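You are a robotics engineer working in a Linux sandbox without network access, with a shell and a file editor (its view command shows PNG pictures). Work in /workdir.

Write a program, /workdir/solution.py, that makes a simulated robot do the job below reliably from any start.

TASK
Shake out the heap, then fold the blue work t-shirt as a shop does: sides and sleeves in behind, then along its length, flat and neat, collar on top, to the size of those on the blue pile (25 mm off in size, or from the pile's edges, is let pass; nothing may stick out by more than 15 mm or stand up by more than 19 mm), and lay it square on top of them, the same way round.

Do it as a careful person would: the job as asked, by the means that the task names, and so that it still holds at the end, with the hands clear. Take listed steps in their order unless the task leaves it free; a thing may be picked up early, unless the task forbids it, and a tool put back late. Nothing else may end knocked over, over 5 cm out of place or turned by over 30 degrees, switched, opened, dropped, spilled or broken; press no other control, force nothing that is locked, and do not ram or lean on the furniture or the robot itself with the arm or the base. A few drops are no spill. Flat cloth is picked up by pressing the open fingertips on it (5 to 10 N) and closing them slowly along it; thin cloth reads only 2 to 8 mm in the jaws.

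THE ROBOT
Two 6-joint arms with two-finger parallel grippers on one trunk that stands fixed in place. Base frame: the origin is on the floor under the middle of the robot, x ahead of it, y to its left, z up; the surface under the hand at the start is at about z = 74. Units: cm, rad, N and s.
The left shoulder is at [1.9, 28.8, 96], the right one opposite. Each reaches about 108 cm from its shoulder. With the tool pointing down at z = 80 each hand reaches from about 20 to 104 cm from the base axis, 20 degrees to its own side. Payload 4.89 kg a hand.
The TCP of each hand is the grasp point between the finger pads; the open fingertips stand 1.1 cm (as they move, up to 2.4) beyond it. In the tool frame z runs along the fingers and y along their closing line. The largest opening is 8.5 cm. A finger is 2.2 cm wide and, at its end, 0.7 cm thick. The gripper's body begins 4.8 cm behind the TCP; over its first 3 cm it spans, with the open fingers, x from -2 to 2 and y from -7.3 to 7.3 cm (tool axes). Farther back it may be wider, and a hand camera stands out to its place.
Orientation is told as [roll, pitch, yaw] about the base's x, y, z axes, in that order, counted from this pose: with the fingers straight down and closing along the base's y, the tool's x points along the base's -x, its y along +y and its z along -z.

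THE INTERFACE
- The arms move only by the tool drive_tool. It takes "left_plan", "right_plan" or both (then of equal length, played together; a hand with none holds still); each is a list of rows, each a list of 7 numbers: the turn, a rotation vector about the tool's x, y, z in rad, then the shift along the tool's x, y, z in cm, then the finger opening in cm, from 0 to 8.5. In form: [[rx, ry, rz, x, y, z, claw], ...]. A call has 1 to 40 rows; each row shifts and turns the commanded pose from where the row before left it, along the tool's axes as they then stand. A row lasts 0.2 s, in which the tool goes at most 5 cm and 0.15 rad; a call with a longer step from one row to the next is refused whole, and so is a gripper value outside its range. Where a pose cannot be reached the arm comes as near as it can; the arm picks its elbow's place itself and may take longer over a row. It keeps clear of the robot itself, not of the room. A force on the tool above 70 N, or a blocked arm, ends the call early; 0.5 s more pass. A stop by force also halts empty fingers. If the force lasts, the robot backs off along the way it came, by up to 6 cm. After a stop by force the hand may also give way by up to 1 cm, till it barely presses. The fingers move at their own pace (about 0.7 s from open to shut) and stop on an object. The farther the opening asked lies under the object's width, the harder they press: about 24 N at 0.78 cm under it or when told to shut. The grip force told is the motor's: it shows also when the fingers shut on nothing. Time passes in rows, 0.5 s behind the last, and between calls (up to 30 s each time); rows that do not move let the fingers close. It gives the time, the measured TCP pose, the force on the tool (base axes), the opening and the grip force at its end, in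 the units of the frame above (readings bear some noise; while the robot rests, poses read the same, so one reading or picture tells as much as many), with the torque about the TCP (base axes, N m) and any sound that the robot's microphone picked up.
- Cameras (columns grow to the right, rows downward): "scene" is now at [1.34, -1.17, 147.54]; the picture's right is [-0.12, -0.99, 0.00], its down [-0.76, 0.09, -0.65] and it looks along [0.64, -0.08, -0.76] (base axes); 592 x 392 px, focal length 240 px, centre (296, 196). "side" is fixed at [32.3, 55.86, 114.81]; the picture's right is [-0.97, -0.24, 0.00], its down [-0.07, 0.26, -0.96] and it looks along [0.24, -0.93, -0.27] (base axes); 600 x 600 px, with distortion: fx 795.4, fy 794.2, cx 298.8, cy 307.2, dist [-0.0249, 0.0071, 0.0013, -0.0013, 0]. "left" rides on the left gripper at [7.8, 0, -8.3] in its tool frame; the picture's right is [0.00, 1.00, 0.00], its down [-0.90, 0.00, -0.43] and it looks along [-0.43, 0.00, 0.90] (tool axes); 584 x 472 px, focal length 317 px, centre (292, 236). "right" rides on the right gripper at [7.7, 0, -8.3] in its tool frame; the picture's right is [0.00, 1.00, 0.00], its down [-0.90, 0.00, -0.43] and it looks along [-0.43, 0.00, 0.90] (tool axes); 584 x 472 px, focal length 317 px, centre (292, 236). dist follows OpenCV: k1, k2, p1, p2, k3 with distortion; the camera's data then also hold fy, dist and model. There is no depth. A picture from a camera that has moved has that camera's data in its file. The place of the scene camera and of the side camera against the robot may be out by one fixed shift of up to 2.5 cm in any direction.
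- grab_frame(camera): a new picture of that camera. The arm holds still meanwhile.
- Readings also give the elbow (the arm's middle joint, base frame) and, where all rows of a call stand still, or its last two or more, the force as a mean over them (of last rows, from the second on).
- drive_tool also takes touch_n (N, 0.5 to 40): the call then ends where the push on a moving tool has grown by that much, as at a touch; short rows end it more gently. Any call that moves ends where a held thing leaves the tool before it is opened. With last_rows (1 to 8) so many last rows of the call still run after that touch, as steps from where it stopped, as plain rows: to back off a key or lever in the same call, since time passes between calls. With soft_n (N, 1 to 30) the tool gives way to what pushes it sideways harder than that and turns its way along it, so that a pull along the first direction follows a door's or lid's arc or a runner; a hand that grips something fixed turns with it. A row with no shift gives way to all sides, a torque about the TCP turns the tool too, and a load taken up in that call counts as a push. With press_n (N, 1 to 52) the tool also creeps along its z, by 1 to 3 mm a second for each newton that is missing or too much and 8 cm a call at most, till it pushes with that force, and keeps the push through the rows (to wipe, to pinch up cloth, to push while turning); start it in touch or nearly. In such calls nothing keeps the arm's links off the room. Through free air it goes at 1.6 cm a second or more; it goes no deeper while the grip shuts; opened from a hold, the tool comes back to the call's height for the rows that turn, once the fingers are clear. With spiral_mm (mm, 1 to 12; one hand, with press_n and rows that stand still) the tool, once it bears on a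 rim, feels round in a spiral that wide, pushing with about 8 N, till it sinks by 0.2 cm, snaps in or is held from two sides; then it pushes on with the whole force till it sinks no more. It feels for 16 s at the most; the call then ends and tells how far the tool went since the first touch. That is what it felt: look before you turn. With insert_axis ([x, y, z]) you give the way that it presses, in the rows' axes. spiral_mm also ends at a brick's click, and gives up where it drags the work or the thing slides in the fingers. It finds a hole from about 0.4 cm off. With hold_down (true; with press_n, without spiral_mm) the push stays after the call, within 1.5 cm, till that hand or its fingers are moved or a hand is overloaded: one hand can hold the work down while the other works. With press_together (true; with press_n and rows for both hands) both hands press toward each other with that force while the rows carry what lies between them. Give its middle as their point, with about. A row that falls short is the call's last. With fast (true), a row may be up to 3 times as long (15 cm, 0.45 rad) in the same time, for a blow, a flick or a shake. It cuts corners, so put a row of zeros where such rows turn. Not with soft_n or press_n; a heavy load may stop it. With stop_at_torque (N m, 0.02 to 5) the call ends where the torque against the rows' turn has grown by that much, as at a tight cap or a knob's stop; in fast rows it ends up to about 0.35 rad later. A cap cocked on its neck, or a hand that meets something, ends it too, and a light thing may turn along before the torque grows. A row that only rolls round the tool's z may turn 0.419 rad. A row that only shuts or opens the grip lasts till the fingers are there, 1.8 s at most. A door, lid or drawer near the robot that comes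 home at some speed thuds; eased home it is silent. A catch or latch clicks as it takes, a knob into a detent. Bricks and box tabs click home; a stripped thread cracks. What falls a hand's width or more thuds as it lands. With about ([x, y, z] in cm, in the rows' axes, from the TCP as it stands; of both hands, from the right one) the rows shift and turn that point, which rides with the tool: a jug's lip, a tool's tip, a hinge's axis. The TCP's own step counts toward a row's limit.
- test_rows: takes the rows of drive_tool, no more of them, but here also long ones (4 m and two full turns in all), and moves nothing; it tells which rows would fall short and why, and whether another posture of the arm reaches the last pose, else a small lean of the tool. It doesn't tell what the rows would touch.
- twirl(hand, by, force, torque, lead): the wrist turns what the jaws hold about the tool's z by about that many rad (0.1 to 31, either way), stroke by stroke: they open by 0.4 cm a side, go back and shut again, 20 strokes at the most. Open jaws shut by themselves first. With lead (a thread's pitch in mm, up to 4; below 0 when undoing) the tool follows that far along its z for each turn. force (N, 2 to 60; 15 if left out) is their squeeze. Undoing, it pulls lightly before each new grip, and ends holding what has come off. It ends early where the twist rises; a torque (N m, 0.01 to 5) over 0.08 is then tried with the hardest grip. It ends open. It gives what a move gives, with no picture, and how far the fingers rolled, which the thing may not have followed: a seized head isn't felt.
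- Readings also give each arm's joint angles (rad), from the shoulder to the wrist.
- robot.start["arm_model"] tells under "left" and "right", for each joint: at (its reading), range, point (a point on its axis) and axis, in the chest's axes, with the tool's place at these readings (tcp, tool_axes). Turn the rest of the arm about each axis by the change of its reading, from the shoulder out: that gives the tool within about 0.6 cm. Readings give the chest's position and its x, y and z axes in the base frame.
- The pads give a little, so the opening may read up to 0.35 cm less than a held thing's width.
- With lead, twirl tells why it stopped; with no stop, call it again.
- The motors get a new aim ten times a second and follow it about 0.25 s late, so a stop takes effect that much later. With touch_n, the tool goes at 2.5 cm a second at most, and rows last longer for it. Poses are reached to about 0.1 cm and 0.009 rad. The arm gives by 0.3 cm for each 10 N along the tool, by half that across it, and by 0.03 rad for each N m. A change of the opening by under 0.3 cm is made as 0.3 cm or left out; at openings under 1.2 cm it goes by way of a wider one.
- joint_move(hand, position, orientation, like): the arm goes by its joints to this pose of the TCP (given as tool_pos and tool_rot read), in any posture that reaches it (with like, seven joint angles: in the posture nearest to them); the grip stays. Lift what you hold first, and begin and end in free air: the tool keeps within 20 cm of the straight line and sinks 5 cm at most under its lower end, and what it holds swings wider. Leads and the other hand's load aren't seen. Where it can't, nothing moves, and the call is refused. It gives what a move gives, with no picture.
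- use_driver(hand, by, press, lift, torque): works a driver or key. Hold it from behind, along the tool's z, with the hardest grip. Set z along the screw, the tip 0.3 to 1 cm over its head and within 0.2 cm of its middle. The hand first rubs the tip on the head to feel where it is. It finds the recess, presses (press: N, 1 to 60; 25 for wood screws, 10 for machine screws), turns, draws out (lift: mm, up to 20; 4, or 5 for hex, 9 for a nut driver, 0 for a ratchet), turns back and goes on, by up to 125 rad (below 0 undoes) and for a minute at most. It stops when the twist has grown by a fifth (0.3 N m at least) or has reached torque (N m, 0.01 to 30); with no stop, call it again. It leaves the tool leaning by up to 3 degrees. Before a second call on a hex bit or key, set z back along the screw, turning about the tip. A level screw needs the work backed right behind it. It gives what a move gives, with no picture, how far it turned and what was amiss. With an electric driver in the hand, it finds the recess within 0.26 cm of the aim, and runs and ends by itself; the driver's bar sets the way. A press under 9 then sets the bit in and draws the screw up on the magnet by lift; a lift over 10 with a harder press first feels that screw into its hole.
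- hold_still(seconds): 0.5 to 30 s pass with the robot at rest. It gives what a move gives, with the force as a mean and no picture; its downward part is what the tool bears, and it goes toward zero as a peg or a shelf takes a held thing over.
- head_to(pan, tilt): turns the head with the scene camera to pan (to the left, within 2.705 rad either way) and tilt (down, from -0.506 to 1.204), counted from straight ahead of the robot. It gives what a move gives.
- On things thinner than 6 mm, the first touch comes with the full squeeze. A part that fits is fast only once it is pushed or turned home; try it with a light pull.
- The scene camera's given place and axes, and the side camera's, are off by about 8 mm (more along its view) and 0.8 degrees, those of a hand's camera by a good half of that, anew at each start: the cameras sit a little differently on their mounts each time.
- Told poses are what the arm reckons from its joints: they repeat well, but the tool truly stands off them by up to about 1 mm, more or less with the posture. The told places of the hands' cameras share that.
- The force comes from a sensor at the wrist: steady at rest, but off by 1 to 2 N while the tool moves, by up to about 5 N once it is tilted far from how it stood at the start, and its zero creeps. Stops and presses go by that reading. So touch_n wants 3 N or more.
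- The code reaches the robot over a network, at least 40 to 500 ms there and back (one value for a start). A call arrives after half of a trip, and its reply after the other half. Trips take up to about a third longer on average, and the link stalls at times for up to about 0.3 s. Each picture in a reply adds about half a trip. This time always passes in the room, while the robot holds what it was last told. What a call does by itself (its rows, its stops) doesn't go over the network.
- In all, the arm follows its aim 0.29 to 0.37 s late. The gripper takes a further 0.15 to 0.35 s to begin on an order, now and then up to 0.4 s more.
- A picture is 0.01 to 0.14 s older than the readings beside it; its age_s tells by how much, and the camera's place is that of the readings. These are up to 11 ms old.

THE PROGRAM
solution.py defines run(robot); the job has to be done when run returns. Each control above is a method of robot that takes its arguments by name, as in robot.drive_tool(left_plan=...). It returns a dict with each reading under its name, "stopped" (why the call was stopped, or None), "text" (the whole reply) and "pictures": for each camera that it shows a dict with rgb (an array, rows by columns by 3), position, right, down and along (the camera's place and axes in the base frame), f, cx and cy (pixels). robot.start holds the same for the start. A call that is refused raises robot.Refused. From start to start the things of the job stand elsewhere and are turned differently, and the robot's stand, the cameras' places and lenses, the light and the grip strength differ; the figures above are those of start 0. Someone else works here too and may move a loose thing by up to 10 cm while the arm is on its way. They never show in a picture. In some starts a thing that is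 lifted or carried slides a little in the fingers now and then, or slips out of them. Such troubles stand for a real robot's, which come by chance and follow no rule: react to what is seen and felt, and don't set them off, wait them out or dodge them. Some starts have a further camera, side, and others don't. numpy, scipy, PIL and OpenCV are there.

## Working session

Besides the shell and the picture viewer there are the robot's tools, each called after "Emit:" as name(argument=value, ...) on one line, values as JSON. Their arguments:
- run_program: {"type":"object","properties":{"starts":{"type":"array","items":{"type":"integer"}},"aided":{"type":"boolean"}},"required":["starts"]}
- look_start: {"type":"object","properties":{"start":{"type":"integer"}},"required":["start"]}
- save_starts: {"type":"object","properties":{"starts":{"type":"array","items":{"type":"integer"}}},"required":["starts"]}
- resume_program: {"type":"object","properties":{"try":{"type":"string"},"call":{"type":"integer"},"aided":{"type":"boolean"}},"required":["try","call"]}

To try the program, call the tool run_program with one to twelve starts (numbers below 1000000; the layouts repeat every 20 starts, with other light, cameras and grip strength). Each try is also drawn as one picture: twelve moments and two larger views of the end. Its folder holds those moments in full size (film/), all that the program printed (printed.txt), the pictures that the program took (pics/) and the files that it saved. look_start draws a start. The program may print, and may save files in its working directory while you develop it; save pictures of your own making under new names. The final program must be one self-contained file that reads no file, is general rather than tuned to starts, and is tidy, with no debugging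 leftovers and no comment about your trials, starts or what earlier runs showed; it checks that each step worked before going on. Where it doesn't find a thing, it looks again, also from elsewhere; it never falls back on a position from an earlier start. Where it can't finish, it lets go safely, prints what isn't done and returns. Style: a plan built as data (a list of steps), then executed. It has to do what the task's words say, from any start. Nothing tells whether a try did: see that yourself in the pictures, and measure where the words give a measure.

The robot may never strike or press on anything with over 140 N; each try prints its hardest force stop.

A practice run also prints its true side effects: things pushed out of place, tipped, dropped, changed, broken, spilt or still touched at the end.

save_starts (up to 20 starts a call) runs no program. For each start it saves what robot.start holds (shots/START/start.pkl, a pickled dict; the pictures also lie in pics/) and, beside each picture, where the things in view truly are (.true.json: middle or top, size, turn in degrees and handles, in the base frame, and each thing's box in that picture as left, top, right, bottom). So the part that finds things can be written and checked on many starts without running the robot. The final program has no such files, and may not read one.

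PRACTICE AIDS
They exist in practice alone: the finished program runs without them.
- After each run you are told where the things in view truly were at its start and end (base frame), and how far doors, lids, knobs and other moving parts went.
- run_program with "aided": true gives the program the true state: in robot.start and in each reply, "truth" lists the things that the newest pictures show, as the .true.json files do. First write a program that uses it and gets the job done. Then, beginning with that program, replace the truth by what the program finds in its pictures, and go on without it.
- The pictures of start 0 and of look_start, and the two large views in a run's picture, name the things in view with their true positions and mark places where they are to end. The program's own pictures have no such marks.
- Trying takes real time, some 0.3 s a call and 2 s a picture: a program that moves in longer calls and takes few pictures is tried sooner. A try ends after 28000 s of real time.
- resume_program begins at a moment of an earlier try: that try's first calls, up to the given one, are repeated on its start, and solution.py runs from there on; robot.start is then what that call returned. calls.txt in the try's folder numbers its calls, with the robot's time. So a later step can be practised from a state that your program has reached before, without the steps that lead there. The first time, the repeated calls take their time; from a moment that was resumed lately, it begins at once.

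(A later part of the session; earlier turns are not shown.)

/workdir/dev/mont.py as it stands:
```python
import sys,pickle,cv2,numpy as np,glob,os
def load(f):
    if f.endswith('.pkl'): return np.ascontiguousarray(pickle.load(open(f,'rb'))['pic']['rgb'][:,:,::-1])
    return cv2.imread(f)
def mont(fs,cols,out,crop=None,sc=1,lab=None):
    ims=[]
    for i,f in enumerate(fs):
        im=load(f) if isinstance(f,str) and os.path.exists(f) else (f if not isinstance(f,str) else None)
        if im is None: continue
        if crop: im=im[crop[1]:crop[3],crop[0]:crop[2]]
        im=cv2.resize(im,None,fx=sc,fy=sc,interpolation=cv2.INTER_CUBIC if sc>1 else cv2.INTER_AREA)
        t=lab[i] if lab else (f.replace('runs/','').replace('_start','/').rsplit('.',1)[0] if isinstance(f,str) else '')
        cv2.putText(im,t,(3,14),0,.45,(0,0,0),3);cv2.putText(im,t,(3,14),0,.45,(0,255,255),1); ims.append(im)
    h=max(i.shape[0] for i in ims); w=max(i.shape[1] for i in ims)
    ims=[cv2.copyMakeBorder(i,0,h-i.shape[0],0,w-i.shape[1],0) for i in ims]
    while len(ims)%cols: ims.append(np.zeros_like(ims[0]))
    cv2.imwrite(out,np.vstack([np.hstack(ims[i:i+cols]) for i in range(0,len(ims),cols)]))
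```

```bash
cd /workdir; cat dev/sim.py; cat dev/drive.py; cat dev/kmock.py; cat runs/019_start4/log.txt
```

```text
"""The kinematic mock with my cloth model under it."""
import os; os.environ['OMP_NUM_THREADS']=os.environ['OPENBLAS_NUM_THREADS']='1'
import sys; sys.path.insert(0,'/workdir/dev')
import mock,inspect,copy
from mock import KMock,ARM,Rot,caps,segd,camera,pile_of,R2,pickle,R0
import cloth; from cloth import *
from mont import mont
class Box:
    def __init__(s,c,a): s.c,s.a=c,a
    def covers(s,P): return (np.abs((P-s.c)@R2(s.a))<[18.3,14]).all(1)
def draw(cl,p,bg,flip):
    X=cl.x-p['position']; z=X@p['along']; U=np.c_[p['cx']+p['f']*(X@p['right'])/np.maximum(z,1),p['cy']+p['f']*(X@p['down'])/np.maximum(z,1)]; H,W=bg.shape[:2]
    Z=np.zeros((H,W)); ID=np.full((H,W),-1); UV=np.zeros((H,W,2)); N=cross(X[cl.T[:,1]]-X[cl.T[:,0]],X[cl.T[:,2]]-X[cl.T[:,0]]); N/=np.linalg.norm(N,axis=1)[:,None]+1e-9
    for t,tri in enumerate(cl.T):
        if z[tri].min()<2: continue
        u=U[tri]; lo=np.maximum(np.floor(u.min(0)).astype(int),0); hi=np.minimum(np.ceil(u.max(0)).astype(int)+1,(W,H)); a,b=u[1]-u[0],u[2]-u[0]; D=a[0]*b[1]-a[1]*b[0]
        if (hi<=lo).any() or abs(D)<1e-3: continue
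        px,py=np.arange(lo[0],hi[0])[None]-u[0,0],np.arange(lo[1],hi[1])[:,None]-u[0,1]; q=(px*b[1]-py*b[0])/D; r=(py*a[0]-px*a[1])/D; B=np.dstack([1-q-r,q,r])
        w=B@(1/z[tri]); sl=np.s_[lo[1]:hi[1],lo[0]:hi[0]]; m=(B.min(2)>-.03)&(w>Z[sl]); Z[sl][m]=w[m]; ID[sl][m]=t; UV[sl][m]=B[m]@cl.P[tri]
    face=dot(N,X[cl.T[:,0]])<0; sh=.55+.45*np.abs(N@[.25,.25,.93]); col=np.array([62,90,130.])*(sh[ID]*(1+.04*np.sin(UV[...,1]*2*np.pi/1.24)))[...,None]
    col[(face[ID]==flip)&(np.abs(UV[...,0]-16)<1.8)&(np.abs(UV[...,1])<6)]=(220,140,90)
    ID[(ID>=0)&(Z<1e-3)]=-1
    return np.where((ID>=0)[...,None],col,bg).astype('u1')
class Sim(KMock):
    def __init__(s,n,flip=False,**kw):
        KMock.__init__(s,n,None); s.cl=Cloth(**{**dict(hinge=1,c=2),**kw}); c,a=pile_of(n); s.cl.pile=(Box(c,a),77.8); s.tex=mock.texture([],(c,a)); s.flip=flip
        s.pose={h:ARM[h].fk(s.q[h])[:2] for h in ARM}; s.aim={h:[s.pose[h]]*30 for h in ARM}; s.jaw=dict(s.w); s.tie={}; s.film=[]; s.quiet=0; s.F={h:np.zeros(3) for h in ARM}; s.gap=9; s.clock=0; s.layers={}; s.verbose=1
    def rep(s,**k):
        o=KMock.rep(s,**k)
        for h in ARM: o[h+'_grip_width']=s.w[h] or (.33*s.layers[h] if h in s.tie else 0.); o[h+'_wrist_force']=s.F[h].tolist()
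        return o
    def grab_frame(s,camera):
        p=mock.camera(s,camera); a=mock.render(p,s.tex,74)['rgb']; b=mock.render(p,s.tex,77.3)['rgb']; isp=lambda i:(i[...,1]<140.5)&(np.abs(i[...,2].astype(int)-i[...,0])>30)
        a[isp(a)]=(150,146,130); a[isp(b)]=b[isp(b)]; return s.rep(pictures={camera:{**p,'rgb':draw(s.cl,p,a,s.flip)}})
    def fingers(s):
        F=[]
        for h in ARM:
            x,Q=s.pose[h]; tip=2.4-1.3*(s.jaw[h]/8.5)**2; L=np.array([(a,b*(s.jaw[h]/2+.35),tip-.4-c) for a in(-.7,.7) for b in(-1,1) for c in(0,.9,1.8,3)])
            F.append(x+L@Q.T+(0 if h not in s.tie and s.jaw[h]>1.5 and not s.pressing else [0,0,500]))
        return np.vstack(F)
    pressing=False
    def touch(s,_): return False
    def tick(s):
        cl=s.cl; F0=s.fingers(); old=dict(s.pose)
        for h in ARM:
            A=s.aim[h]=s.aim[h][-30:]; u,_,v=np.linalg.svd(np.mean([a[1] for a in A],0)); s.pose[h]=(np.mean([a[0] for a in A],0),u@v); s.jaw[h]+=np.clip(s.w[h]-s.jaw[h],-.1,.1)
            if h in s.tie and s.jaw[h]>1.0 and s.w[h]>0: del s.tie[h]; s.F[h]=np.zeros(3)
        F1=s.fingers(); F0=np.where(np.abs(F1-F0)>50,F1,F0); ties=[]; s.clock+=1
        for h,t in s.tie.items():
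            L0=t['L']+(t['L0']-t['L'])*t['u']; t['u']=max(t['u']-.012,0); L1=t['L']+(t['L0']-t['L'])*t['u']; X1=s.pose[h][0]+L1@s.pose[h][1].T
            ties.append((t['W'],t['Wt'],old[h][0]+L0@old[h][1].T,X1,t['k'])); s.F[h]=-(t['k']*(X1-t['W']@cl.x)).sum(0)/2.4e6
        if not ties and s.quiet>25 and cKDTree(cl.x).query(F1,distance_upper_bound=2)[0].min()>2: return
        cl.step(8,F0=F0,F1=F1,ties=ties); s.quiet=s.quiet+1 if np.percentile(np.abs(cl.v).max(1),99)<1.5 and not ties else 0
        if s.clock%25==0: s.film.append((s.n+1,cl.x.astype('f'),{h:s.pose[h] for h in ARM}))
    def under(s,X):
        tri=s.cl.x[s.cl.T]; a,b,r=tri[:,1,:2]-tri[:,0,:2],tri[:,2,:2]-tri[:,0,:2],X[:2]-tri[:,0,:2]; D=a[:,0]*b[:,1]-a[:,1]*b[:,0]+1e-9
        p,q=(r[:,0]*b[:,1]-r[:,1]*b[:,0])/D,(r[:,1]*a[:,0]-r[:,0]*a[:,1])/D; B=np.c_[1-p-q,p,q]; t=np.where(B.min(1)>=0)[0]; return t,B[t]
    def grip(s,h,opening):
        x,Q=s.pose[h]; tip=x+Q[:,2]*2.2; ey=Q[:,1]*[1,1,0]; ey/=np.linalg.norm(ey); ex=np.cross(ey,[0,0,-1]); rows=[]; L=[]; n=0
        for a in(-.8,.8):
            for b,to,up in((-.38,-.25,0),(0,0,.3*opening),(.38,.25,0)):
                t,B=s.under(tip+ex*a+ey*b*opening); n=max(n,len(t)); z=dot(B,s.cl.x[s.cl.T[t],2])
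                for r,k in enumerate(np.argsort(z)): w=np.zeros(s.cl.n); w[s.cl.T[t[k]]]=B[k]; rows.append(w); L.append(tip+ex*a+ey*to*(1+r*1.5)+[0,0,up+.45*r+.15])
        if not rows: return
        W=sp.csr_matrix(np.array(rows)); s.layers[h]=n; s.tie[h]=dict(W=W,Wt=W.T.tocsr(),L=(np.array(L)-x)@Q,L0=(W@s.cl.x-x)@Q,u=1.,k=1.6e6/max(np.linalg.eigvalsh((W@W.T).toarray()).max(),1))
        if s.verbose: print('   grip',h,'layers',n,np.unique((W@s.cl.P/3).round()*3,axis=0).astype(int).tolist())
    def scoop(s,h):
        x,Q=s.pose[h]; tip=x+Q[:,2]*2.2; up=Q[:,1]*np.sign(Q[2,1]); n=up*[1,1,0]; n/=np.linalg.norm(n); ex=np.cross(n,[0,0,1]); fx=Q[:,0]*np.sign(Q[:,0]@ex); rows=[]; L=[]; N=0
        for a in(-.8,.8):
            for b in(0,1.3):
                t,B=s.under(tip+ex*a-n*b); N=max(N,len(t)); z=dot(B,s.cl.x[s.cl.T[t],2])
                for r,k in enumerate(np.argsort(z)): w=np.zeros(s.cl.n); w[s.cl.T[t[k]]]=B[k]; rows.append(w); L.append(tip+fx*a-Q[:,2]*b+up*.45*(r-len(t)/2+.5))
        if not rows: return
        W=sp.csr_matrix(np.array(rows)); s.layers[h]=N; s.tie[h]=dict(W=W,Wt=W.T.tocsr(),L=(np.array(L)-x)@Q,L0=(W@s.cl.x-x)@Q,u=1.,k=1.6e6/max(np.linalg.eigvalsh((W@W.T).toarray()).max(),1))
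        if s.verbose: print('   scoop',h,'layers',N,np.unique((W@s.cl.P/3).round()*3,axis=0).astype(int).tolist())
    def hold_still(s,seconds):
        s.play({},int(seconds/.008)); s.t+=seconds; return s.rep()
    def play(s,goal,n,stop=None):
        st={h:s.aim[h][-1] for h in ARM}; rv={h:Rot.from_matrix(st[h][1].T@goal[h][1]).as_rotvec() for h in goal}
        for k in range(1,n+1):
            for h in ARM: s.aim[h].append((st[h][0]+(goal[h][0]-st[h][0])*k/n,st[h][1]@Rot.from_rotvec(rv[h]*k/n).as_matrix()) if h in goal else st[h])
            s.tick()
            if stop and stop(): return True
    def drive_tool(s,fast=False,**k):
        pl={h:k[h+'_plan'] for h in ARM if h+'_plan' in k}; N=len(list(pl.values())[0]); cur={h:ARM[h].fk(s.q[h])[:2] for h in pl}; w0=dict(s.w); s.pressing='press_n' in k
        if s.pressing and all(abs(cur[h][1][2,1])>.25 for h in pl):
            for h in pl:
                x,Q=cur[h]; cur[h]=(x+Q@np.sum(pl[h],0)[3:6],Q); s.q[h]=ARM[h].ik(*cur[h],s.q[h])[0]
            s.play(cur,60)
            for h in pl:
                if pl[h][-1][6]==0: s.w[h]=0; s.scoop(h)
            s.play({},110); s.t+=4; s.pressing=False; return s.rep()
        if s.pressing:
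            for h in pl:
                x,Q=cur[h]; tip=x+Q[:,2]*2.3; d=(tip[2]-s.cl.ground(tip[None])[0])/-Q[2,2]; cur[h]=(x+Q[:,2]*min(d,.3)-[0,0,max(d-.3,0)*-Q[2,2]],Q); s.q[h]=ARM[h].ik(*cur[h],s.q[h])[0]
            s.play(cur,40)
            for h in pl:
                if pl[h][-1][6]==0: s.w[h]=0; s.grip(h,w0[h])
            s.play({},110); s.t+=5; s.pressing=False; return s.rep()
        f0=dict(s.F); q0=dict(s.q); hit=False
        def touched():
            return any(np.linalg.norm(s.F[h][:2])>.95 or s.pose[h][0][2]-2.4<s.cl.ground(s.pose[h][0][None]+[0,0,9])[0]-.25 for h in pl)
        for i in range(N):
            for h in pl: r=np.array(pl[h][i]); x,Q=cur[h]; cur[h]=(x+Q@r[3:6],Q@Rot.from_rotvec(r[:3]).as_matrix()); s.w[h]=r[6]
            still=all(not np.any(np.abs(pl[h][i][:6])>1e-4) for h in pl) and any(abs(s.w[h]-s.jaw[h])>1 for h in pl)
            if s.play(cur,50 if 'touch_n' in k else 80 if still else 25,touched if 'touch_n' in k else None): hit=True; break
        w=dict(s.w); s.n-=1; KMock.drive_tool(s,fast,**{a:(v[:i+1] if a.endswith('plan') else v) for a,v in k.items()}); s.w=w
        if hit:
            for h in pl: s.q[h]=ARM[h].ik(*s.pose[h],s.q[h])[0]; s.aim[h]=[s.pose[h]]*30
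        s.play({},80); return s.rep(stopped='touch' if hit else None)
    def heap(s,seed):
        r=np.random.default_rng(seed); cl=s.cl; cl.place([36,-10],0); i=np.array([r.integers(cl.n)]); a=cl.x[i].copy(); b=np.array([[59,-6,145.]])
        for k in range(200): cl.step(8,[(i,a+(b-a)*k/200)])
        for k in range(330): cl.step(8,[(i,b+[4*np.sin(k/25+seed),4*np.cos(k/33),-k/5])])
        for k in range(100): cl.step(8)
def shot(s,k=5,x=(28,110),y=(-54,66),X=None):
    im,Z=render(s.cl,x,y,k,X=X); b=s.cl.pile[0]; C=np.array([(-18.3,-14),(18.3,-14),(18.3,14),(-18.3,14)])@R2(b.a).T+b.c
    cv2.polylines(im,[np.c_[(y[1]-C[:,1])*k,(x[1]-C[:,0])*k].astype('i4')],True,(0,200,0),1); cv2.putText(im,f'top {Z.max():.1f} med {np.median(Z[Z>0]):.1f}',(5,im.shape[0]-6),0,.45,(255,255,255),1); return im
import sys,os,time; sys.path.insert(0,'/workdir/dev'); sys.path.insert(0,'/workdir')
from sim import *
W='/workdir/tmp/m'+os.environ.get('W',''); os.makedirs(W,exist_ok=True); os.chdir(W); os.system('rm -f *.pkl')
import solution as S
def save(job,name): pickle.dump(job,open(f'/workdir/tmp/ck_{name}.pk','wb'))
def load(name):
    job=pickle.load(open(f'/workdir/tmp/ck_{name}.pk','rb')); job.arms.robot.film=[]; return job
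def fresh(n,**kw):
    m=Sim(n,**kw); m.cl.place([36,-12],0); m.play({},100); job=S.Job(S.Arms(m)); S.find_pile(job); return job
def do(job,*fs):
    for f in fs:
        S._S['step']=f; S.log('STEP',f)
        try: getattr(S,f)(job)
        except S.Setback as e: print('SETBACK',f,e,flush=True)
def top(job,k=5,x=(30,106),y=(-46,28),under=False):
    m=job.arms.robot
    return shot(m,k,x,y,X=m.cl.x*[1,1,-1]+[0,0,148] if under else None)
def sideview(cl,X,k=5,x=(25,110),z=(72,125)): return render(cl,z,(-x[1],-x[0]),k,X=np.c_[X[:,2],-X[:,0],-X[:,1]])[0]
def endview(cl,X,k=5,y=(-50,35),z=(72,125)): return render(cl,z,y,k,X=np.c_[X[:,2],X[:,1],-X[:,0]])[0]
def out(ims,cols): mont(ims,cols,'/workdir/tmp/a.png')
def marks(im,pose,f):
    for h,(x,Q) in pose.items():
        a,b,c,d=(tuple(int(v) for v in f(p)) for p in (x+Q[:,2]*2.4,x-Q[:,2]*5,x+Q[:,2]*2.4+Q[:,1],x+Q[:,2]*2.4-Q[:,1])); cv2.line(im,a,b,(0,0,255),1); cv2.line(im,c,d,(0,255,0),2)
    return im
def strip(m,idx,k=3.2,x=(30,106),y=(-36,20),z=(72,115)):
    ims=[]
    for i in idx:
        n,X,pose=m.film[i]; a=marks(render(m.cl,x,y,k,X=X)[0],pose,lambda p:((y[1]-p[1])*k,(x[1]-p[0])*k)); b=marks(endview(m.cl,X,k,y,z),pose,lambda p:((y[1]-p[1])*k,(z[1]-p[2])*k))
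        im=np.vstack([a,b]); cv2.putText(im,f'{i} #{n}',(2,12),0,.4,(255,255,255),1); ims.append(im)
    return ims
def part(job,sel,k=5,x=(30,76),y=(-32,12),under=False):
    cl=copy.copy(job.arms.robot.cl); cl.T=cl.T[sel(cl.P[cl.T].mean(1))]
    return render(cl,x,y,k,X=cl.x*[1,1,-1] if under else None)[0]
def par(f,args):
    import multiprocessing as mp
    with mp.Pool(2) as p: return p.map(f,args,1)
def label(im,t):
    for i in range(0,len(t),36): cv2.putText(im,t[i:i+36],(2,11+i//3),0,.36,(255,255,255),1)
    return im
import sys,os; sys.path.insert(0,'/workdir/dev')
from kin import *
import kin,pickle
def segd(a,b,c,d):
    t=np.linspace(0,1,9)[:,None]; return np.linalg.norm((a+t*(b-a))[:,None]-(c+t*(d-c))[None],axis=2).min()
def caps(h,q):
    x,Q,P,A=ARM[h].fk(q); o=A[1]*(1 if h=='left' else -1)
    return [(P[1],P[2]-o*13.2,6),(P[2],P[3],5),(P[3]+o*3,P[4],4.5),(P[4]+(P[4]-x+Q[:,2]*24.2)*.3,x-Q[:,2]*24.2,4.2),(x-Q[:,2]*27,x-Q[:,2]*9,4.2),(x-Q[:,2]*8,x,3),(x+Q@[7.8,0,-8.3],x+Q@[7.8,0,-8.3],2.5),(x+Q@[0,5,-6],x+Q@[0,-5,-6],2.3)],P
class KMock:
    class Refused(Exception): pass
    def __init__(s,n,pics):
        s.start=pickle.load(open(f'/workdir/shots/{n}/start.pkl','rb')); s.t=0; s.pics=pics; s.n=0
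        s.start['truth']=__import__('json').load(open(f'/workdir/shots/{n}/pics/000_scene.true.json'))['things']
        s.q={h:np.array(s.start[h+'_joint angles'])[[0,1,3,4,5,6]] for h in ARM}; s.w={h:8.5 for h in ARM}
    def rep(s,**k):
        s.n+=1; o=dict(t=round(s.t,1),stopped=None,text='',pictures={})
        for h in ARM:
            x,Q,_,_=ARM[h].fk(s.q[h]); o[h+'_tool_pos']=x.round(2).tolist(); o[h+'_tool_rot']=Rot.from_matrix(Q@R0.T).as_euler('xyz').tolist(); o[h+'_grip_width']=max(s.w[h],.35); o[h+'_wrist_force']=[0,0,0]
        return {**o,**k}
    def head_to(s,**k): s.t+=1.2; return s.rep()
    def hold_still(s,seconds): s.t+=seconds; return s.rep()
    def grab_frame(s,camera):
        d=s.pics(camera,s); return s.rep(pictures={camera:d['pic']},truth=d['truth'])
    def drive_tool(s,fast=False,**k):
        pl={h:k[h+'_plan'] for h in ARM if h+'_plan' in k}; cur={h:ARM[h].fk(s.q[h])[:2] for h in pl}; N=len(list(pl.values())[0]); assert N<=40; msgs={}
        for i in range(N):
            for h in pl:
                r=np.array(pl[h][i]); assert np.linalg.norm(r[:3])<=.15*(3 if fast else 1)+1e-6 and np.linalg.norm(r[3:6])<=5*(3 if fast else 1)+1e-6 and 0<=r[6]<=8.5,r
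                x,Q=cur[h]; cur[h]=(x+Q@r[3:6],Q@Rot.from_rotvec(r[:3]).as_matrix()); s.w[h]=r[6]
                q,e=ARM[h].ik(*cur[h],s.q[h]); dq=np.abs(q-s.q[h]).max(); s.q[h]=q
                if e>.4: msgs[h+' short']=(i,round(e,1),cur[h][0].round())
                if dq>.7: msgs[h+' jointstep']=(i,round(dq,2))
                if abs(np.sin(q[4]))<.2: msgs[h+' singular']=(i,)
            C={h:caps(h,s.q[h]) for h in ARM}
            if C['right'][1][3][1]<-52.5: msgs['right wall']=(i,C['right'][1][3].round())
            if C['left'][1][3][1]>61: msgs['left wall']=(i,C['left'][1][3].round())
            for h in ARM:
                for a,b_,r in C[h][0]:
                    for p in (a,b_):
                        if p[0]+r>83 and p[2]+r>131: msgs[h+' shelf']=(i,p.round())
            g=min((segd(a,b_,c,d)-r-r2,ia,ib) for ia,(a,b_,r) in enumerate(C['left'][0]) for ib,(c,d,r2) in enumerate(C['right'][0]))
            if g[0]<4 and g[0]<msgs.get('arms',(0,[9]))[1][0]: msgs['arms']=(i,np.round(g,1).tolist())
                
            if 'touch_n' in k and s.touch(s): break
        s.t+=N*.2+.7
        if msgs: print('call',s.n+1,[f.function for f in __import__('inspect').stack()[4:8]],msgs)
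        if 'touch_n' in k: return s.rep(stopped='touch')
        return s.rep()
#1 t=294.6 dt=2.1 n=6 r=2 |[57.8,-8.9,115.8] w=8.53 F=[0,0,0] |[38.1,-38.0,132.1] w=4.05 F=[0,0,0] 
#2 pic left [78.4,[[101.2,-0.1,75.6],[102.5,-10.1,76.4],[46.8,-14.4,76.1],[44.8,-4.4,75.7]],[35.8,-9.4,74.2],0.55]
#3 t=297.2 dt=2.6 n=2 r=2 |[63.0,-9.0,120.1] w=8.53 F=[1,0,0] |[38.0,-38.0,131.9] w=4.05 F=[0,0,0] 
  neck (F(33.9,-9.5,3.4deg,0.0x0.0),0.19)
  collar (F(33.9,-8.8,3.4deg,68.7x28.4),0.19) ((14.2,14.3),(14.4,14.4),(14.3,14.3),(14.2,14.1),(14.1,14.2),(14.0,14.1),(13.9,14.2),(13.8,14.0),(13.9,13.9),(13.5,14.0),(12.7,13.6))
STEP fold_length F(33.9,-8.8,3.4deg,68.7x28.4)
#5 t=302.0 dt=4.8 n=17 r=7 |[38.6,6.3,77.4] w=4.05 F=[0,0,0] |[40.6,-23.5,77.6] w=4.05 F=[2,2,0] 
  true pile [([60.7,43.9,74.9],-77.0),([60.8,44.2,76.9],-73.0)]
#6 t=309.7 dt=7.7 n=9 r=74 |[38.8,3.3,76.5] w=0.4 F=[0,0,3] |[40.4,-20.5,76.7] w=0.47 F=[3,2,4] 
#7 t=313.4 dt=3.7 n=13 r=43 |[35.7,4.6,84.7] w=0.35 F=[-1,0,0] |[37.7,-21.7,84.8] w=0.47 F=[1,2,0] 
#8 t=317.5 dt=4.1 n=10 r=52 |[75.1,7.1,82.7] w=0.35 F=[-1,0,-1] |[76.7,-19.8,82.9] w=0.47 F=[2,3,0] 
  true pile [([60.8,44.2,76.9],-73.0),([60.7,43.9,74.9],-77.0)]
#9 t=320.1 dt=2.6 n=7 r=30 |[94.9,7.9,78.7] w=0.35 F=[-1,0,0] |[96.4,-18.2,78.7] w=0.47 F=[1,3,0] 
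#10 t=325.9 dt=5.8 n=15 r=26 |[38.0,45.7,132.2] w=4.08 F=[0,-1,-1] |[38.1,-37.9,132.0] w=3.95 F=[0,0,0] 
#11 t=329.0 dt=3.1 n=6 r=3 |[58.3,-8.8,116.0] w=8.47 F=[-1,0,0] |[38.0,-37.9,132.0] w=3.95 F=[0,0,0] 
#12 pic left [78.1,[[92.7,0.3,75.0],[94.5,-9.6,75.4],[80.8,-13.5,75.5],[80.5,-1.8,74.7]],[98.4,-6.3,74.2],0.29]
#13 t=331.4 dt=2.4 n=2 r=2 |[62.8,-9.0,120.0] w=8.47 F=[0,0,0] |[37.9,-38.0,132.0] w=3.95 F=[0,0,0] 
  neck (F(99.5,-6.7,186.4deg,0.0x0.0),0.41)
  collar (F(99.2,-3.8,186.4deg,35.6x29.0),0.41) ((14.8,14.1),(14.7,14.3),(14.5,14.3),(14.3,14.4),(14.2,14.8))
#15 t=334.0 dt=2.6 n=6 r=2 |[81.5,22.7,86.5] w=8.47 F=[0,0,0] |[38.0,-38.0,132.0] w=3.95 F=[0,0,0] 
#17 t=336.0 dt=2.0 n=3 r=1 |[81.5,22.4,111.4] w=8.47 F=[-1,0,0] |[38.0,-38.0,132.0] w=3.95 F=[0,0,0] 
STEP lay_on_pile F(99.2,-3.8,186.4deg,35.6x29.0)
#18 t=338.2 dt=2.2 n=6 r=2 |[38.0,46.1,131.9] w=3.95 F=[0,0,0] |[38.0,-38.0,131.9] w=3.95 F=[0,0,0] 
  pinch (right) (([65.4,2.7],-1.46))
#19 t=340.9 dt=2.7 n=9 r=6 |[38.0,46.1,131.9] w=3.95 F=[0,0,0] |[65.6,2.8,77.6] w=4.95 F=[0,0,0] 
#20 t=345.0 dt=4.1 n=8 r=42 |[38.0,46.1,131.9] w=3.95 F=[0,0,0] |[65.7,2.8,77.2] w=0.8 F=[0,-1,9] 
#21 t=348.8 dt=3.8 n=13 r=56 |[85.4,9.1,77.5] w=4.95 F=[0,0,0] |[65.7,2.8,77.2] w=0.8 F=[0,-1,8] 
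#22 t=352.9 dt=4.1 n=9 r=61 |[85.7,6.4,77.2] w=0.68 F=[-1,0,3] |[65.7,2.8,77.2] w=0.8 F=[0,-1,8] 
#23 t=357.1 dt=4.2 n=14 r=49 |[71.8,36.7,87.8] w=0.68 F=[0,-1,-1] |[52.8,28.9,87.1] w=0.72 F=[3,2,0] 
#24 t=359.2 dt=2.1 n=5 r=18 |[68.4,44.2,88.1] w=0.68 F=[0,-1,0] |[49.6,35.7,87.5] w=0.72 F=[3,2,0] 
#25 t=361.2 dt=2.0 n=4 r=21 |[65.6,50.4,86.3] w=0.68 F=[0,-1,-1] |[46.9,41.7,85.8] w=0.72 F=[3,2,0] 
#26 t=363.4 dt=2.2 n=5 r=24 |[63.1,55.4,84.5] w=0.65 F=[0,-1,-1] |[44.6,46.7,83.9] w=0.72 F=[2,2,0] 
#27 t=365.5 dt=2.1 n=5 r=22 |[62.9,55.8,82.6] w=0.65 F=[0,-1,1] |[44.5,47.2,82.2] w=0.72 F=[3,2,2] 
#28 t=370.3 dt=4.8 n=10 r=33 |[62.1,58.0,94.9] w=3.55 F=[0,0,0] |[45.0,-0.0,109.8] w=3.52 F=[0,0,0] 
#29 t=372.6 dt=2.3 n=5 r=2 |[64.6,43.9,115.3] w=8.53 F=[-1,0,0] |[38.1,-38.0,132.0] w=4.05 F=[0,1,0] 
#30 pic left [82.3,[[69.9,54.6,78.9],[74.0,44.1,78.8],[61.6,36.8,79.3],[59.0,49.1,78.6]],[76.5,49.5,78.1],0.3]
#31 t=375.1 dt=2.5 n=2 r=2 |[69.2,43.9,118.0] w=8.53 F=[0,-1,0] |[38.0,-38.0,132.0] w=4.05 F=[0,0,0] 
#33 t=377.4 dt=2.3 n=6 r=2 |[61.0,15.2,85.0] w=8.53 F=[0,-1,0] |[38.0,-38.1,132.0] w=4.05 F=[0,0,0] 
#35 t=380.1 dt=2.7 n=6 r=2 |[37.8,46.2,131.7] w=4.05 F=[0,0,0] |[38.0,-38.0,132.1] w=4.05 F=[0,0,0] 
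```

```bash
cd /workdir; for k in 0 1 2 3 4 5 6 7 8 9 10 11; do echo "== $k"; grep -E "STEP|SETBACK|hang |CAP|CRASH|collar" runs/014_start$k/log.txt | cut -c1-170; tail -1 runs/014_start$k/log.txt | cut -c1-60; done
```

```text
== 0
STEP find_pile None
  collar (F(73.1,42.9,177.0deg,36.3x27.9),0.47) ((14.3,14.0),(14.1,14.0),(13.9,13.9),(13.5,13.6),(13.5,13.5))
  collar (F(73.8,42.9,177.5deg,35.8x27.4),0.47) ((14.2,13.8),(14.0,13.6),(13.7,13.3),(13.2,13.0),(13.3,13.3))
STEP shake_out None
  hang (45.75,False) 74.68 print False
STEP take_hem None
SETBACK take_hem the left hand fell short of its aim
STEP shake_out None
SETBACK shake_out the shirt is not to be seen
STEP shake_out None
SETBACK shake_out the shirt is not to be seen
STEP shake_out None
SETBACK shake_out the shirt is not to be seen
STEP shake_out None
SETBACK shake_out the shirt is not to be seen
STEP shake_out None
SETBACK shake_out the shirt is not to be seen
STEP shake_out None
SETBACK shake_out the shirt is not to be seen
STEP shake_out None
SETBACK shake_out the shirt is not to be seen
STEP shake_out None
SETBACK shake_out the shirt is not to be seen
STEP shake_out None
SETBACK shake_out the shirt is not to be seen
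CAP
CAP
== 1
STEP find_pile None
  collar (F(77.4,47.1,188.5deg,36.2x27.7),0.43) ((14.3,14.1),(14.0,14.0),(13.6,13.8),(13.3,13.4),(13.2,13.5))
  collar (F(77.2,48.0,188.5deg,35.8x27.5),0.45) ((14.1,13.9),(13.9,13.8),(13.6,13.5),(13.3,13.2),(13.3,13.2))
STEP shake_out None
  hang (47.5,False) 78.32 print False
STEP take_hem None
  hang (65.25,False) 43.64 print False
  hang (65.75,True) 44.79 print True
STEP turn_round None
  hang (67.25,True) 45.97 print False
STEP lay_face_down None
STEP fold_sides F(32.8,-8.2,3.3deg,67.6x0.0)
  collar (F(33.2,-7.8,2.8deg,69.0x27.7),0.37) ((13.5,13.8),(13.7,13.8),(13.7,13.9),(13.6,13.7),(13.8,14.0),(14.0,13.8),(14.0,13.8),(13.9,13.6),(13.9,13.5),(13.8,13.5),(13
STEP fold_length F(33.2,-7.8,2.8deg,69.0x27.7)
  collar (F(34.7,-7.7,3.3deg,34.8x28.8),0.37) ((13.4,13.9),(14.5,14.0),(14.4,14.4),(14.3,14.5),(14.0,14.3))
STEP lay_on_pile F(34.7,-7.7,3.3deg,34.8x28.8)
  collar (F(77.1,47.8,188.0deg,35.7x27.4),0.46) ((14.0,14.0),(13.8,13.9),(13.5,13.6),(13.3,13.2),(13.4,13.1))
#173 t=377.6 dt=3.2 n=6 r=4 |[37.9,46.2,131.8] w=4.0 F=[0,0,
== 2
STEP find_pile None
  collar (F(77.0,39.5,179.0deg,36.3x27.9),0.42) ((14.2,14.1),(14.0,14.0),(13.6,13.9),(13.2,13.5),(13.3,13.7))
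  collar (F(77.5,40.1,179.0deg,35.8x27.5),0.44) ((14.2,13.8),(13.9,13.9),(13.5,13.6),(13.3,13.2),(13.2,13.4))
STEP shake_out None
  hang (44.0,False) 76.58 print False
SETBACK shake_out stopped in row 21 (left hand): the force on the tool passed its limit at 70 N (the readings are from after the stop); the commanded pose is now the meas
STEP shake_out None
SETBACK shake_out stopped in row 4 (left hand): the force on the tool passed its limit at 70 N (the readings are from after the stop); the commanded pose is now the measu
STEP shake_out None
SETBACK shake_out stopped in row 5 (left hand): the force on the tool passed its limit at 70 N (the readings are from after the stop); the commanded pose is now the measu
STEP shake_out None
SETBACK shake_out stopped in row 5 (left hand): the force on the tool passed its limit at 70 N (the readings are from after the stop); the commanded pose is now the measu
STEP shake_out None
SETBACK shake_out stopped in row 5 (left hand): the force on the tool passed its limit at 70 N (the readings are from after the stop); the commanded pose is now the measu
STEP shake_out None
SETBACK shake_out stopped in row 5 (left hand): the force on the tool passed its limit at 70 N (the readings are from after the stop); the commanded pose is now the measu
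CAP
CAP
== 3
STEP find_pile None
  collar (F(77.0,37.2,162.0deg,36.4x28.1),0.42) ((14.4,14.3),(14.2,14.2),(13.9,13.9),(13.5,13.6),(13.4,13.6))
  collar (F(76.7,36.9,161.5deg,35.9x27.4),0.46) ((14.1,14.0),(13.9,13.8),(13.7,13.5),(13.4,13.2),(13.4,13.2))
STEP shake_out None
  hang (40.5,False) 71.67 print False
STEP take_hem None
  hang (54.25,False) 67.28 print False
  hang (68.25,True) 48.6 print False
STEP turn_round None
STEP lay_face_down None
STEP fold_sides F(32.0,-8.5,4.2deg,68.7x0.0)
  collar (F(32.8,-8.5,4.2deg,69.0x28.9),0.26) ((15.0,14.9),(14.9,14.7),(14.2,14.6),(14.1,14.5),(14.3,14.3),(14.2,14.2),(14.2,14.1),(14.2,14.0),(14.1,13.9),(13.7,13.7),(13
STEP fold_length F(32.8,-8.5,4.2deg,69.0x28.9)
  collar (F(33.5,-7.5,2.2deg,35.5x32.3),0.23) ((15.3,15.5),(16.3,16.2),(16.4,15.9),(15.7,15.6),(15.4,14.6))
SETBACK fold_length the folded shirt is not the size of the pile
STEP lay_on_pile F(33.5,-7.5,2.2deg,35.5x32.3)
  collar (F(76.7,37.0,162.0deg,35.8x27.5),0.46) ((14.2,14.0),(13.9,13.9),(13.6,13.6),(13.2,13.2),(13.3,13.4))
#161 t=329.6 dt=2.4 n=6 r=3 |[37.8,46.0,131.9] w=3.99 F=[0,-
== 4
STEP find_pile None
  collar (F(77.5,49.1,195.0deg,36.2x27.7),0.44) ((14.2,14.0),(14.1,14.0),(13.7,13.7),(13.4,13.3),(13.4,13.3))
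  collar (F(77.6,48.9,195.5deg,35.9x27.6),0.48) ((14.1,13.9),(13.9,13.9),(13.6,13.6),(13.3,13.3),(13.4,13.3))
STEP shake_out None
  hang (44.0,False) 75.26 print False
STEP take_hem None
  hang (52.25,False) 73.03 print False
  hang (63.75,True) 47.64 print True
STEP turn_round None
  hang (63.75,True) 46.66 print False
STEP lay_face_down None
STEP fold_sides F(33.2,-9.3,3.9deg,68.9x0.0)
  collar (F(33.9,-8.9,3.4deg,68.7x28.4),0.17) ((14.3,14.2),(14.5,14.3),(14.4,14.2),(14.1,14.0),(14.2,14.1),(14.1,14.2),(14.0,14.1),(13.9,13.9),(14.0,13.8),(13.7,13.9),(12
STEP fold_length F(33.9,-8.9,3.4deg,68.7x28.4)
  collar (F(34.2,-8.0,0.9deg,33.3x28.3),0.42) ((13.5,14.1),(13.9,14.1),(14.0,14.0),(13.9,13.8),(14.1,13.9))
STEP lay_on_pile F(34.2,-8.0,0.9deg,33.3x28.3)
  collar (F(78.2,49.2,197.0deg,36.3x27.3),0.46) ((13.9,13.9),(13.8,13.8),(13.6,13.5),(13.4,13.2),(13.4,13.3))
#173 t=407.1 dt=3.2 n=6 r=3 |[38.2,46.2,132.1] w=4.0 F=[0,-1
== 5
STEP find_pile None
  collar (F(73.4,44.1,187.0deg,36.4x28.3),0.41) ((14.5,14.3),(14.3,14.3),(14.1,14.0),(13.6,13.7),(13.7,13.8))
  collar (F(73.6,43.6,187.0deg,35.7x27.4),0.45) ((14.0,13.9),(13.8,13.9),(13.5,13.6),(13.0,13.3),(13.2,13.4))
STEP shake_out None
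  hang (42.0,False) 53.99 print False
STEP take_hem None
  hang (67.25,False) 42.11 print False
  hang (71.0,True) 42.8 print True
STEP turn_round None
  hang (72.5,False) 41.58 print False
CAP
CAP
== 6
STEP find_pile None
  collar (F(77.3,41.2,174.5deg,36.1x26.8),0.48) ((13.6,13.8),(13.6,13.5),(13.4,13.2),(13.0,12.6),(12.9,12.6))
  collar (F(76.9,41.1,174.5deg,35.2x26.1),0.54) ((13.3,13.4),(13.1,13.3),(12.7,12.7),(12.9,12.4),(12.8,12.4))
STEP shake_out None
  hang (42.75,False) 75.25 print False
SETBACK shake_out stopped in row 21 (left hand): the force on the tool passed its limit at 70 N (the readings are from after the stop); the commanded pose is now the meas
STEP shake_out None
  hang (35.5,False) 70.93 print False
STEP take_hem None
  hang (66.0,True) 45.08 print True
STEP turn_round None
  hang (73.0,True) 49.78 print False
STEP lay_face_down None
STEP fold_sides F(36.9,-2.3,11.4deg,64.7x0.0)
SETBACK fold_sides stopped in row 6 (left hand): the force on the tool passed its limit at 70 N (the readings are from after the stop); the commanded pose is now the meas
CAP
CAP
== 7
STEP find_pile None
  collar (F(73.8,41.5,184.5deg,36.1x27.4),0.47) ((14.0,14.0),(13.9,13.9),(13.4,13.6),(13.2,13.3),(13.4,13.1))
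  collar (F(73.7,42.0,184.5deg,35.6x27.2),0.49) ((13.8,13.8),(13.6,13.8),(13.4,13.5),(13.1,13.1),(13.2,13.2))
STEP shake_out None
  hang (46.5,False) 77.11 print False
STEP take_hem None
  hang (67.5,False) 43.46 print False
  hang (67.0,True) 46.59 print False
STEP turn_round None
STEP lay_face_down None
STEP fold_sides F(34.6,-9.2,3.2deg,68.1x0.0)
  collar (F(34.7,-8.8,2.2deg,68.2x29.2),0.54) ((15.8,14.0),(15.3,14.7),(13.8,14.7),(13.8,14.7),(13.9,14.7),(14.1,14.4),(14.2,14.4),(14.4,14.1),(14.4,14.1),(14.0,14.1),(13
STEP fold_length F(34.7,-8.8,2.2deg,68.2x29.2)
  collar (F(34.7,-8.1,0.7deg,32.9x29.8),0.43) ((15.2,14.5),(14.7,15.1),(14.6,14.9),(14.5,14.7),(14.5,14.8))
STEP lay_on_pile F(34.7,-8.1,0.7deg,32.9x29.8)
  collar (F(73.6,42.2,185.0deg,35.5x27.1),0.5) ((14.0,13.6),(13.8,13.6),(13.5,13.3),(13.2,13.1),(13.2,13.1))
#161 t=428.4 dt=4.5 n=6 r=4 |[38.0,46.1,131.9] w=4.05 F=[0,0
== 8
STEP find_pile None
  collar (F(75.4,41.8,185.0deg,36.3x27.7),0.45) ((14.1,14.1),(14.0,14.1),(13.8,13.7),(13.3,13.4),(13.4,13.4))
  collar (F(74.8,42.1,185.0deg,35.7x27.4),0.46) ((13.9,13.9),(13.8,13.8),(13.6,13.5),(13.3,13.2),(13.3,13.2))
STEP shake_out None
  hang (41.75,False) 75.62 print False
SETBACK shake_out stopped in row 21 (left hand): the force on the tool passed its limit at 70 N (the readings are from after the stop); the commanded pose is now the meas
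STEP shake_out None
SETBACK shake_out stopped in row 5 (left hand): the force on the tool passed its limit at 70 N (the readings are from after the stop); the commanded pose is now the measu
STEP shake_out None
SETBACK shake_out stopped in row 5 (left hand): the force on the tool passed its limit at 70 N (the readings are from after the stop); the commanded pose is now the measu
STEP shake_out None
SETBACK shake_out stopped in row 5 (left hand): the force on the tool passed its limit at 70 N (the readings are from after the stop); the commanded pose is now the measu
STEP shake_out None
SETBACK shake_out a pinch has caught no cloth
STEP shake_out None
SETBACK shake_out stopped in row 5 (left hand): the force on the tool passed its limit at 70 N (the readings are from after the stop); the commanded pose is now the measu
STEP shake_out None
SETBACK shake_out stopped in row 4 (left hand): the force on the tool passed its limit at 70 N (the readings are from after the stop); the commanded pose is now the measu
STEP shake_out None
SETBACK shake_out stopped in row 4 (left hand): the force on the tool passed its limit at 70 N (the readings are from after the stop); the commanded pose is now the measu
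CAP
CAP
== 9
STEP find_pile None
  collar (F(77.0,45.5,191.0deg,36.3x28.1),0.41) ((14.3,14.3),(14.1,14.2),(13.9,14.0),(13.6,13.7),(13.7,13.7))
  collar (F(77.5,45.5,191.0deg,36.1x27.6),0.47) ((14.1,14.1),(13.8,13.9),(13.5,13.7),(13.2,13.4),(13.3,13.4))
STEP shake_out None
  hang (47.75,False) 78.83 print False
STEP take_hem None
SETBACK take_hem stopped in row 13 (left hand): the force on the tool passed its limit at 70 N (the readings are from after the stop); the commanded pose is now the measu
STEP shake_out None
SETBACK shake_out stopped in row 6 (left hand): the force on the tool passed its limit at 70 N (the readings are from after the stop); the commanded pose is now the measu
STEP shake_out None
SETBACK shake_out the shirt is not to be seen
STEP shake_out None
SETBACK shake_out stopped in row 6 (left hand): the force on the tool passed its limit at 70 N (the readings are from after the stop); the commanded pose is now the measu
STEP shake_out None
SETBACK shake_out stopped in row 7 (left hand): the held thing left the tool; the commanded pose is now the measured one
STEP shake_out None
SETBACK shake_out stopped in row 6 (left hand): the force on the tool passed its limit at 70 N (the readings are from after the stop); the commanded pose is now the measu
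STEP shake_out None
SETBACK shake_out the shirt is not to be seen
CAP
CAP
== 10
STEP find_pile None
  collar (F(77.3,46.0,193.5deg,36.4x27.7),0.42) ((14.1,14.2),(14.0,14.1),(13.7,13.8),(13.4,13.5),(13.5,13.5))
  collar (F(77.4,45.7,193.0deg,35.7x27.4),0.46) ((14.0,14.0),(13.8,13.8),(13.5,13.5),(13.3,13.1),(13.4,13.0))
STEP shake_out None
  hang (45.0,False) 72.5 print False
SETBACK shake_out stopped in row 21 (left hand): the force on the tool passed its limit at 70 N (the readings are from after the stop); the commanded pose is now the meas
STEP shake_out None
SETBACK shake_out the shirt is not to be seen
STEP shake_out None
SETBACK shake_out the shirt is not to be seen
STEP shake_out None
SETBACK shake_out the shirt is not to be seen
CAP
CAP
== 11
STEP find_pile None
  collar (F(76.1,40.9,174.0deg,36.2x28.0),0.43) ((14.3,14.2),(14.1,14.1),(13.9,13.8),(13.6,13.5),(13.6,13.4))
  collar (F(76.2,40.9,175.0deg,35.6x27.4),0.46) ((14.0,13.8),(13.9,13.7),(13.5,13.6),(13.1,13.3),(13.1,13.3))
STEP shake_out None
  hang (48.0,False) 79.4 print False
STEP take_hem None
  hang (67.5,False) 41.45 print False
  hang (68.0,True) 44.82 print False
STEP turn_round None
STEP lay_face_down None
STEP fold_sides F(35.2,-12.1,7.3deg,66.3x0.0)
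  collar (F(35.1,-12.0,6.8deg,68.9x29.4),0.62) ((14.4,14.0),(14.6,15.0),(14.5,15.1),(14.5,14.8),(14.7,14.6),(14.9,14.5),(14.8,14.4),(14.7,14.5),(14.5,14.4),(14.3,13.7),(1
STEP fold_length F(35.1,-12.0,6.8deg,68.9x29.4)
SETBACK fold_length a pinch has caught no cloth
CAP
CAP
```

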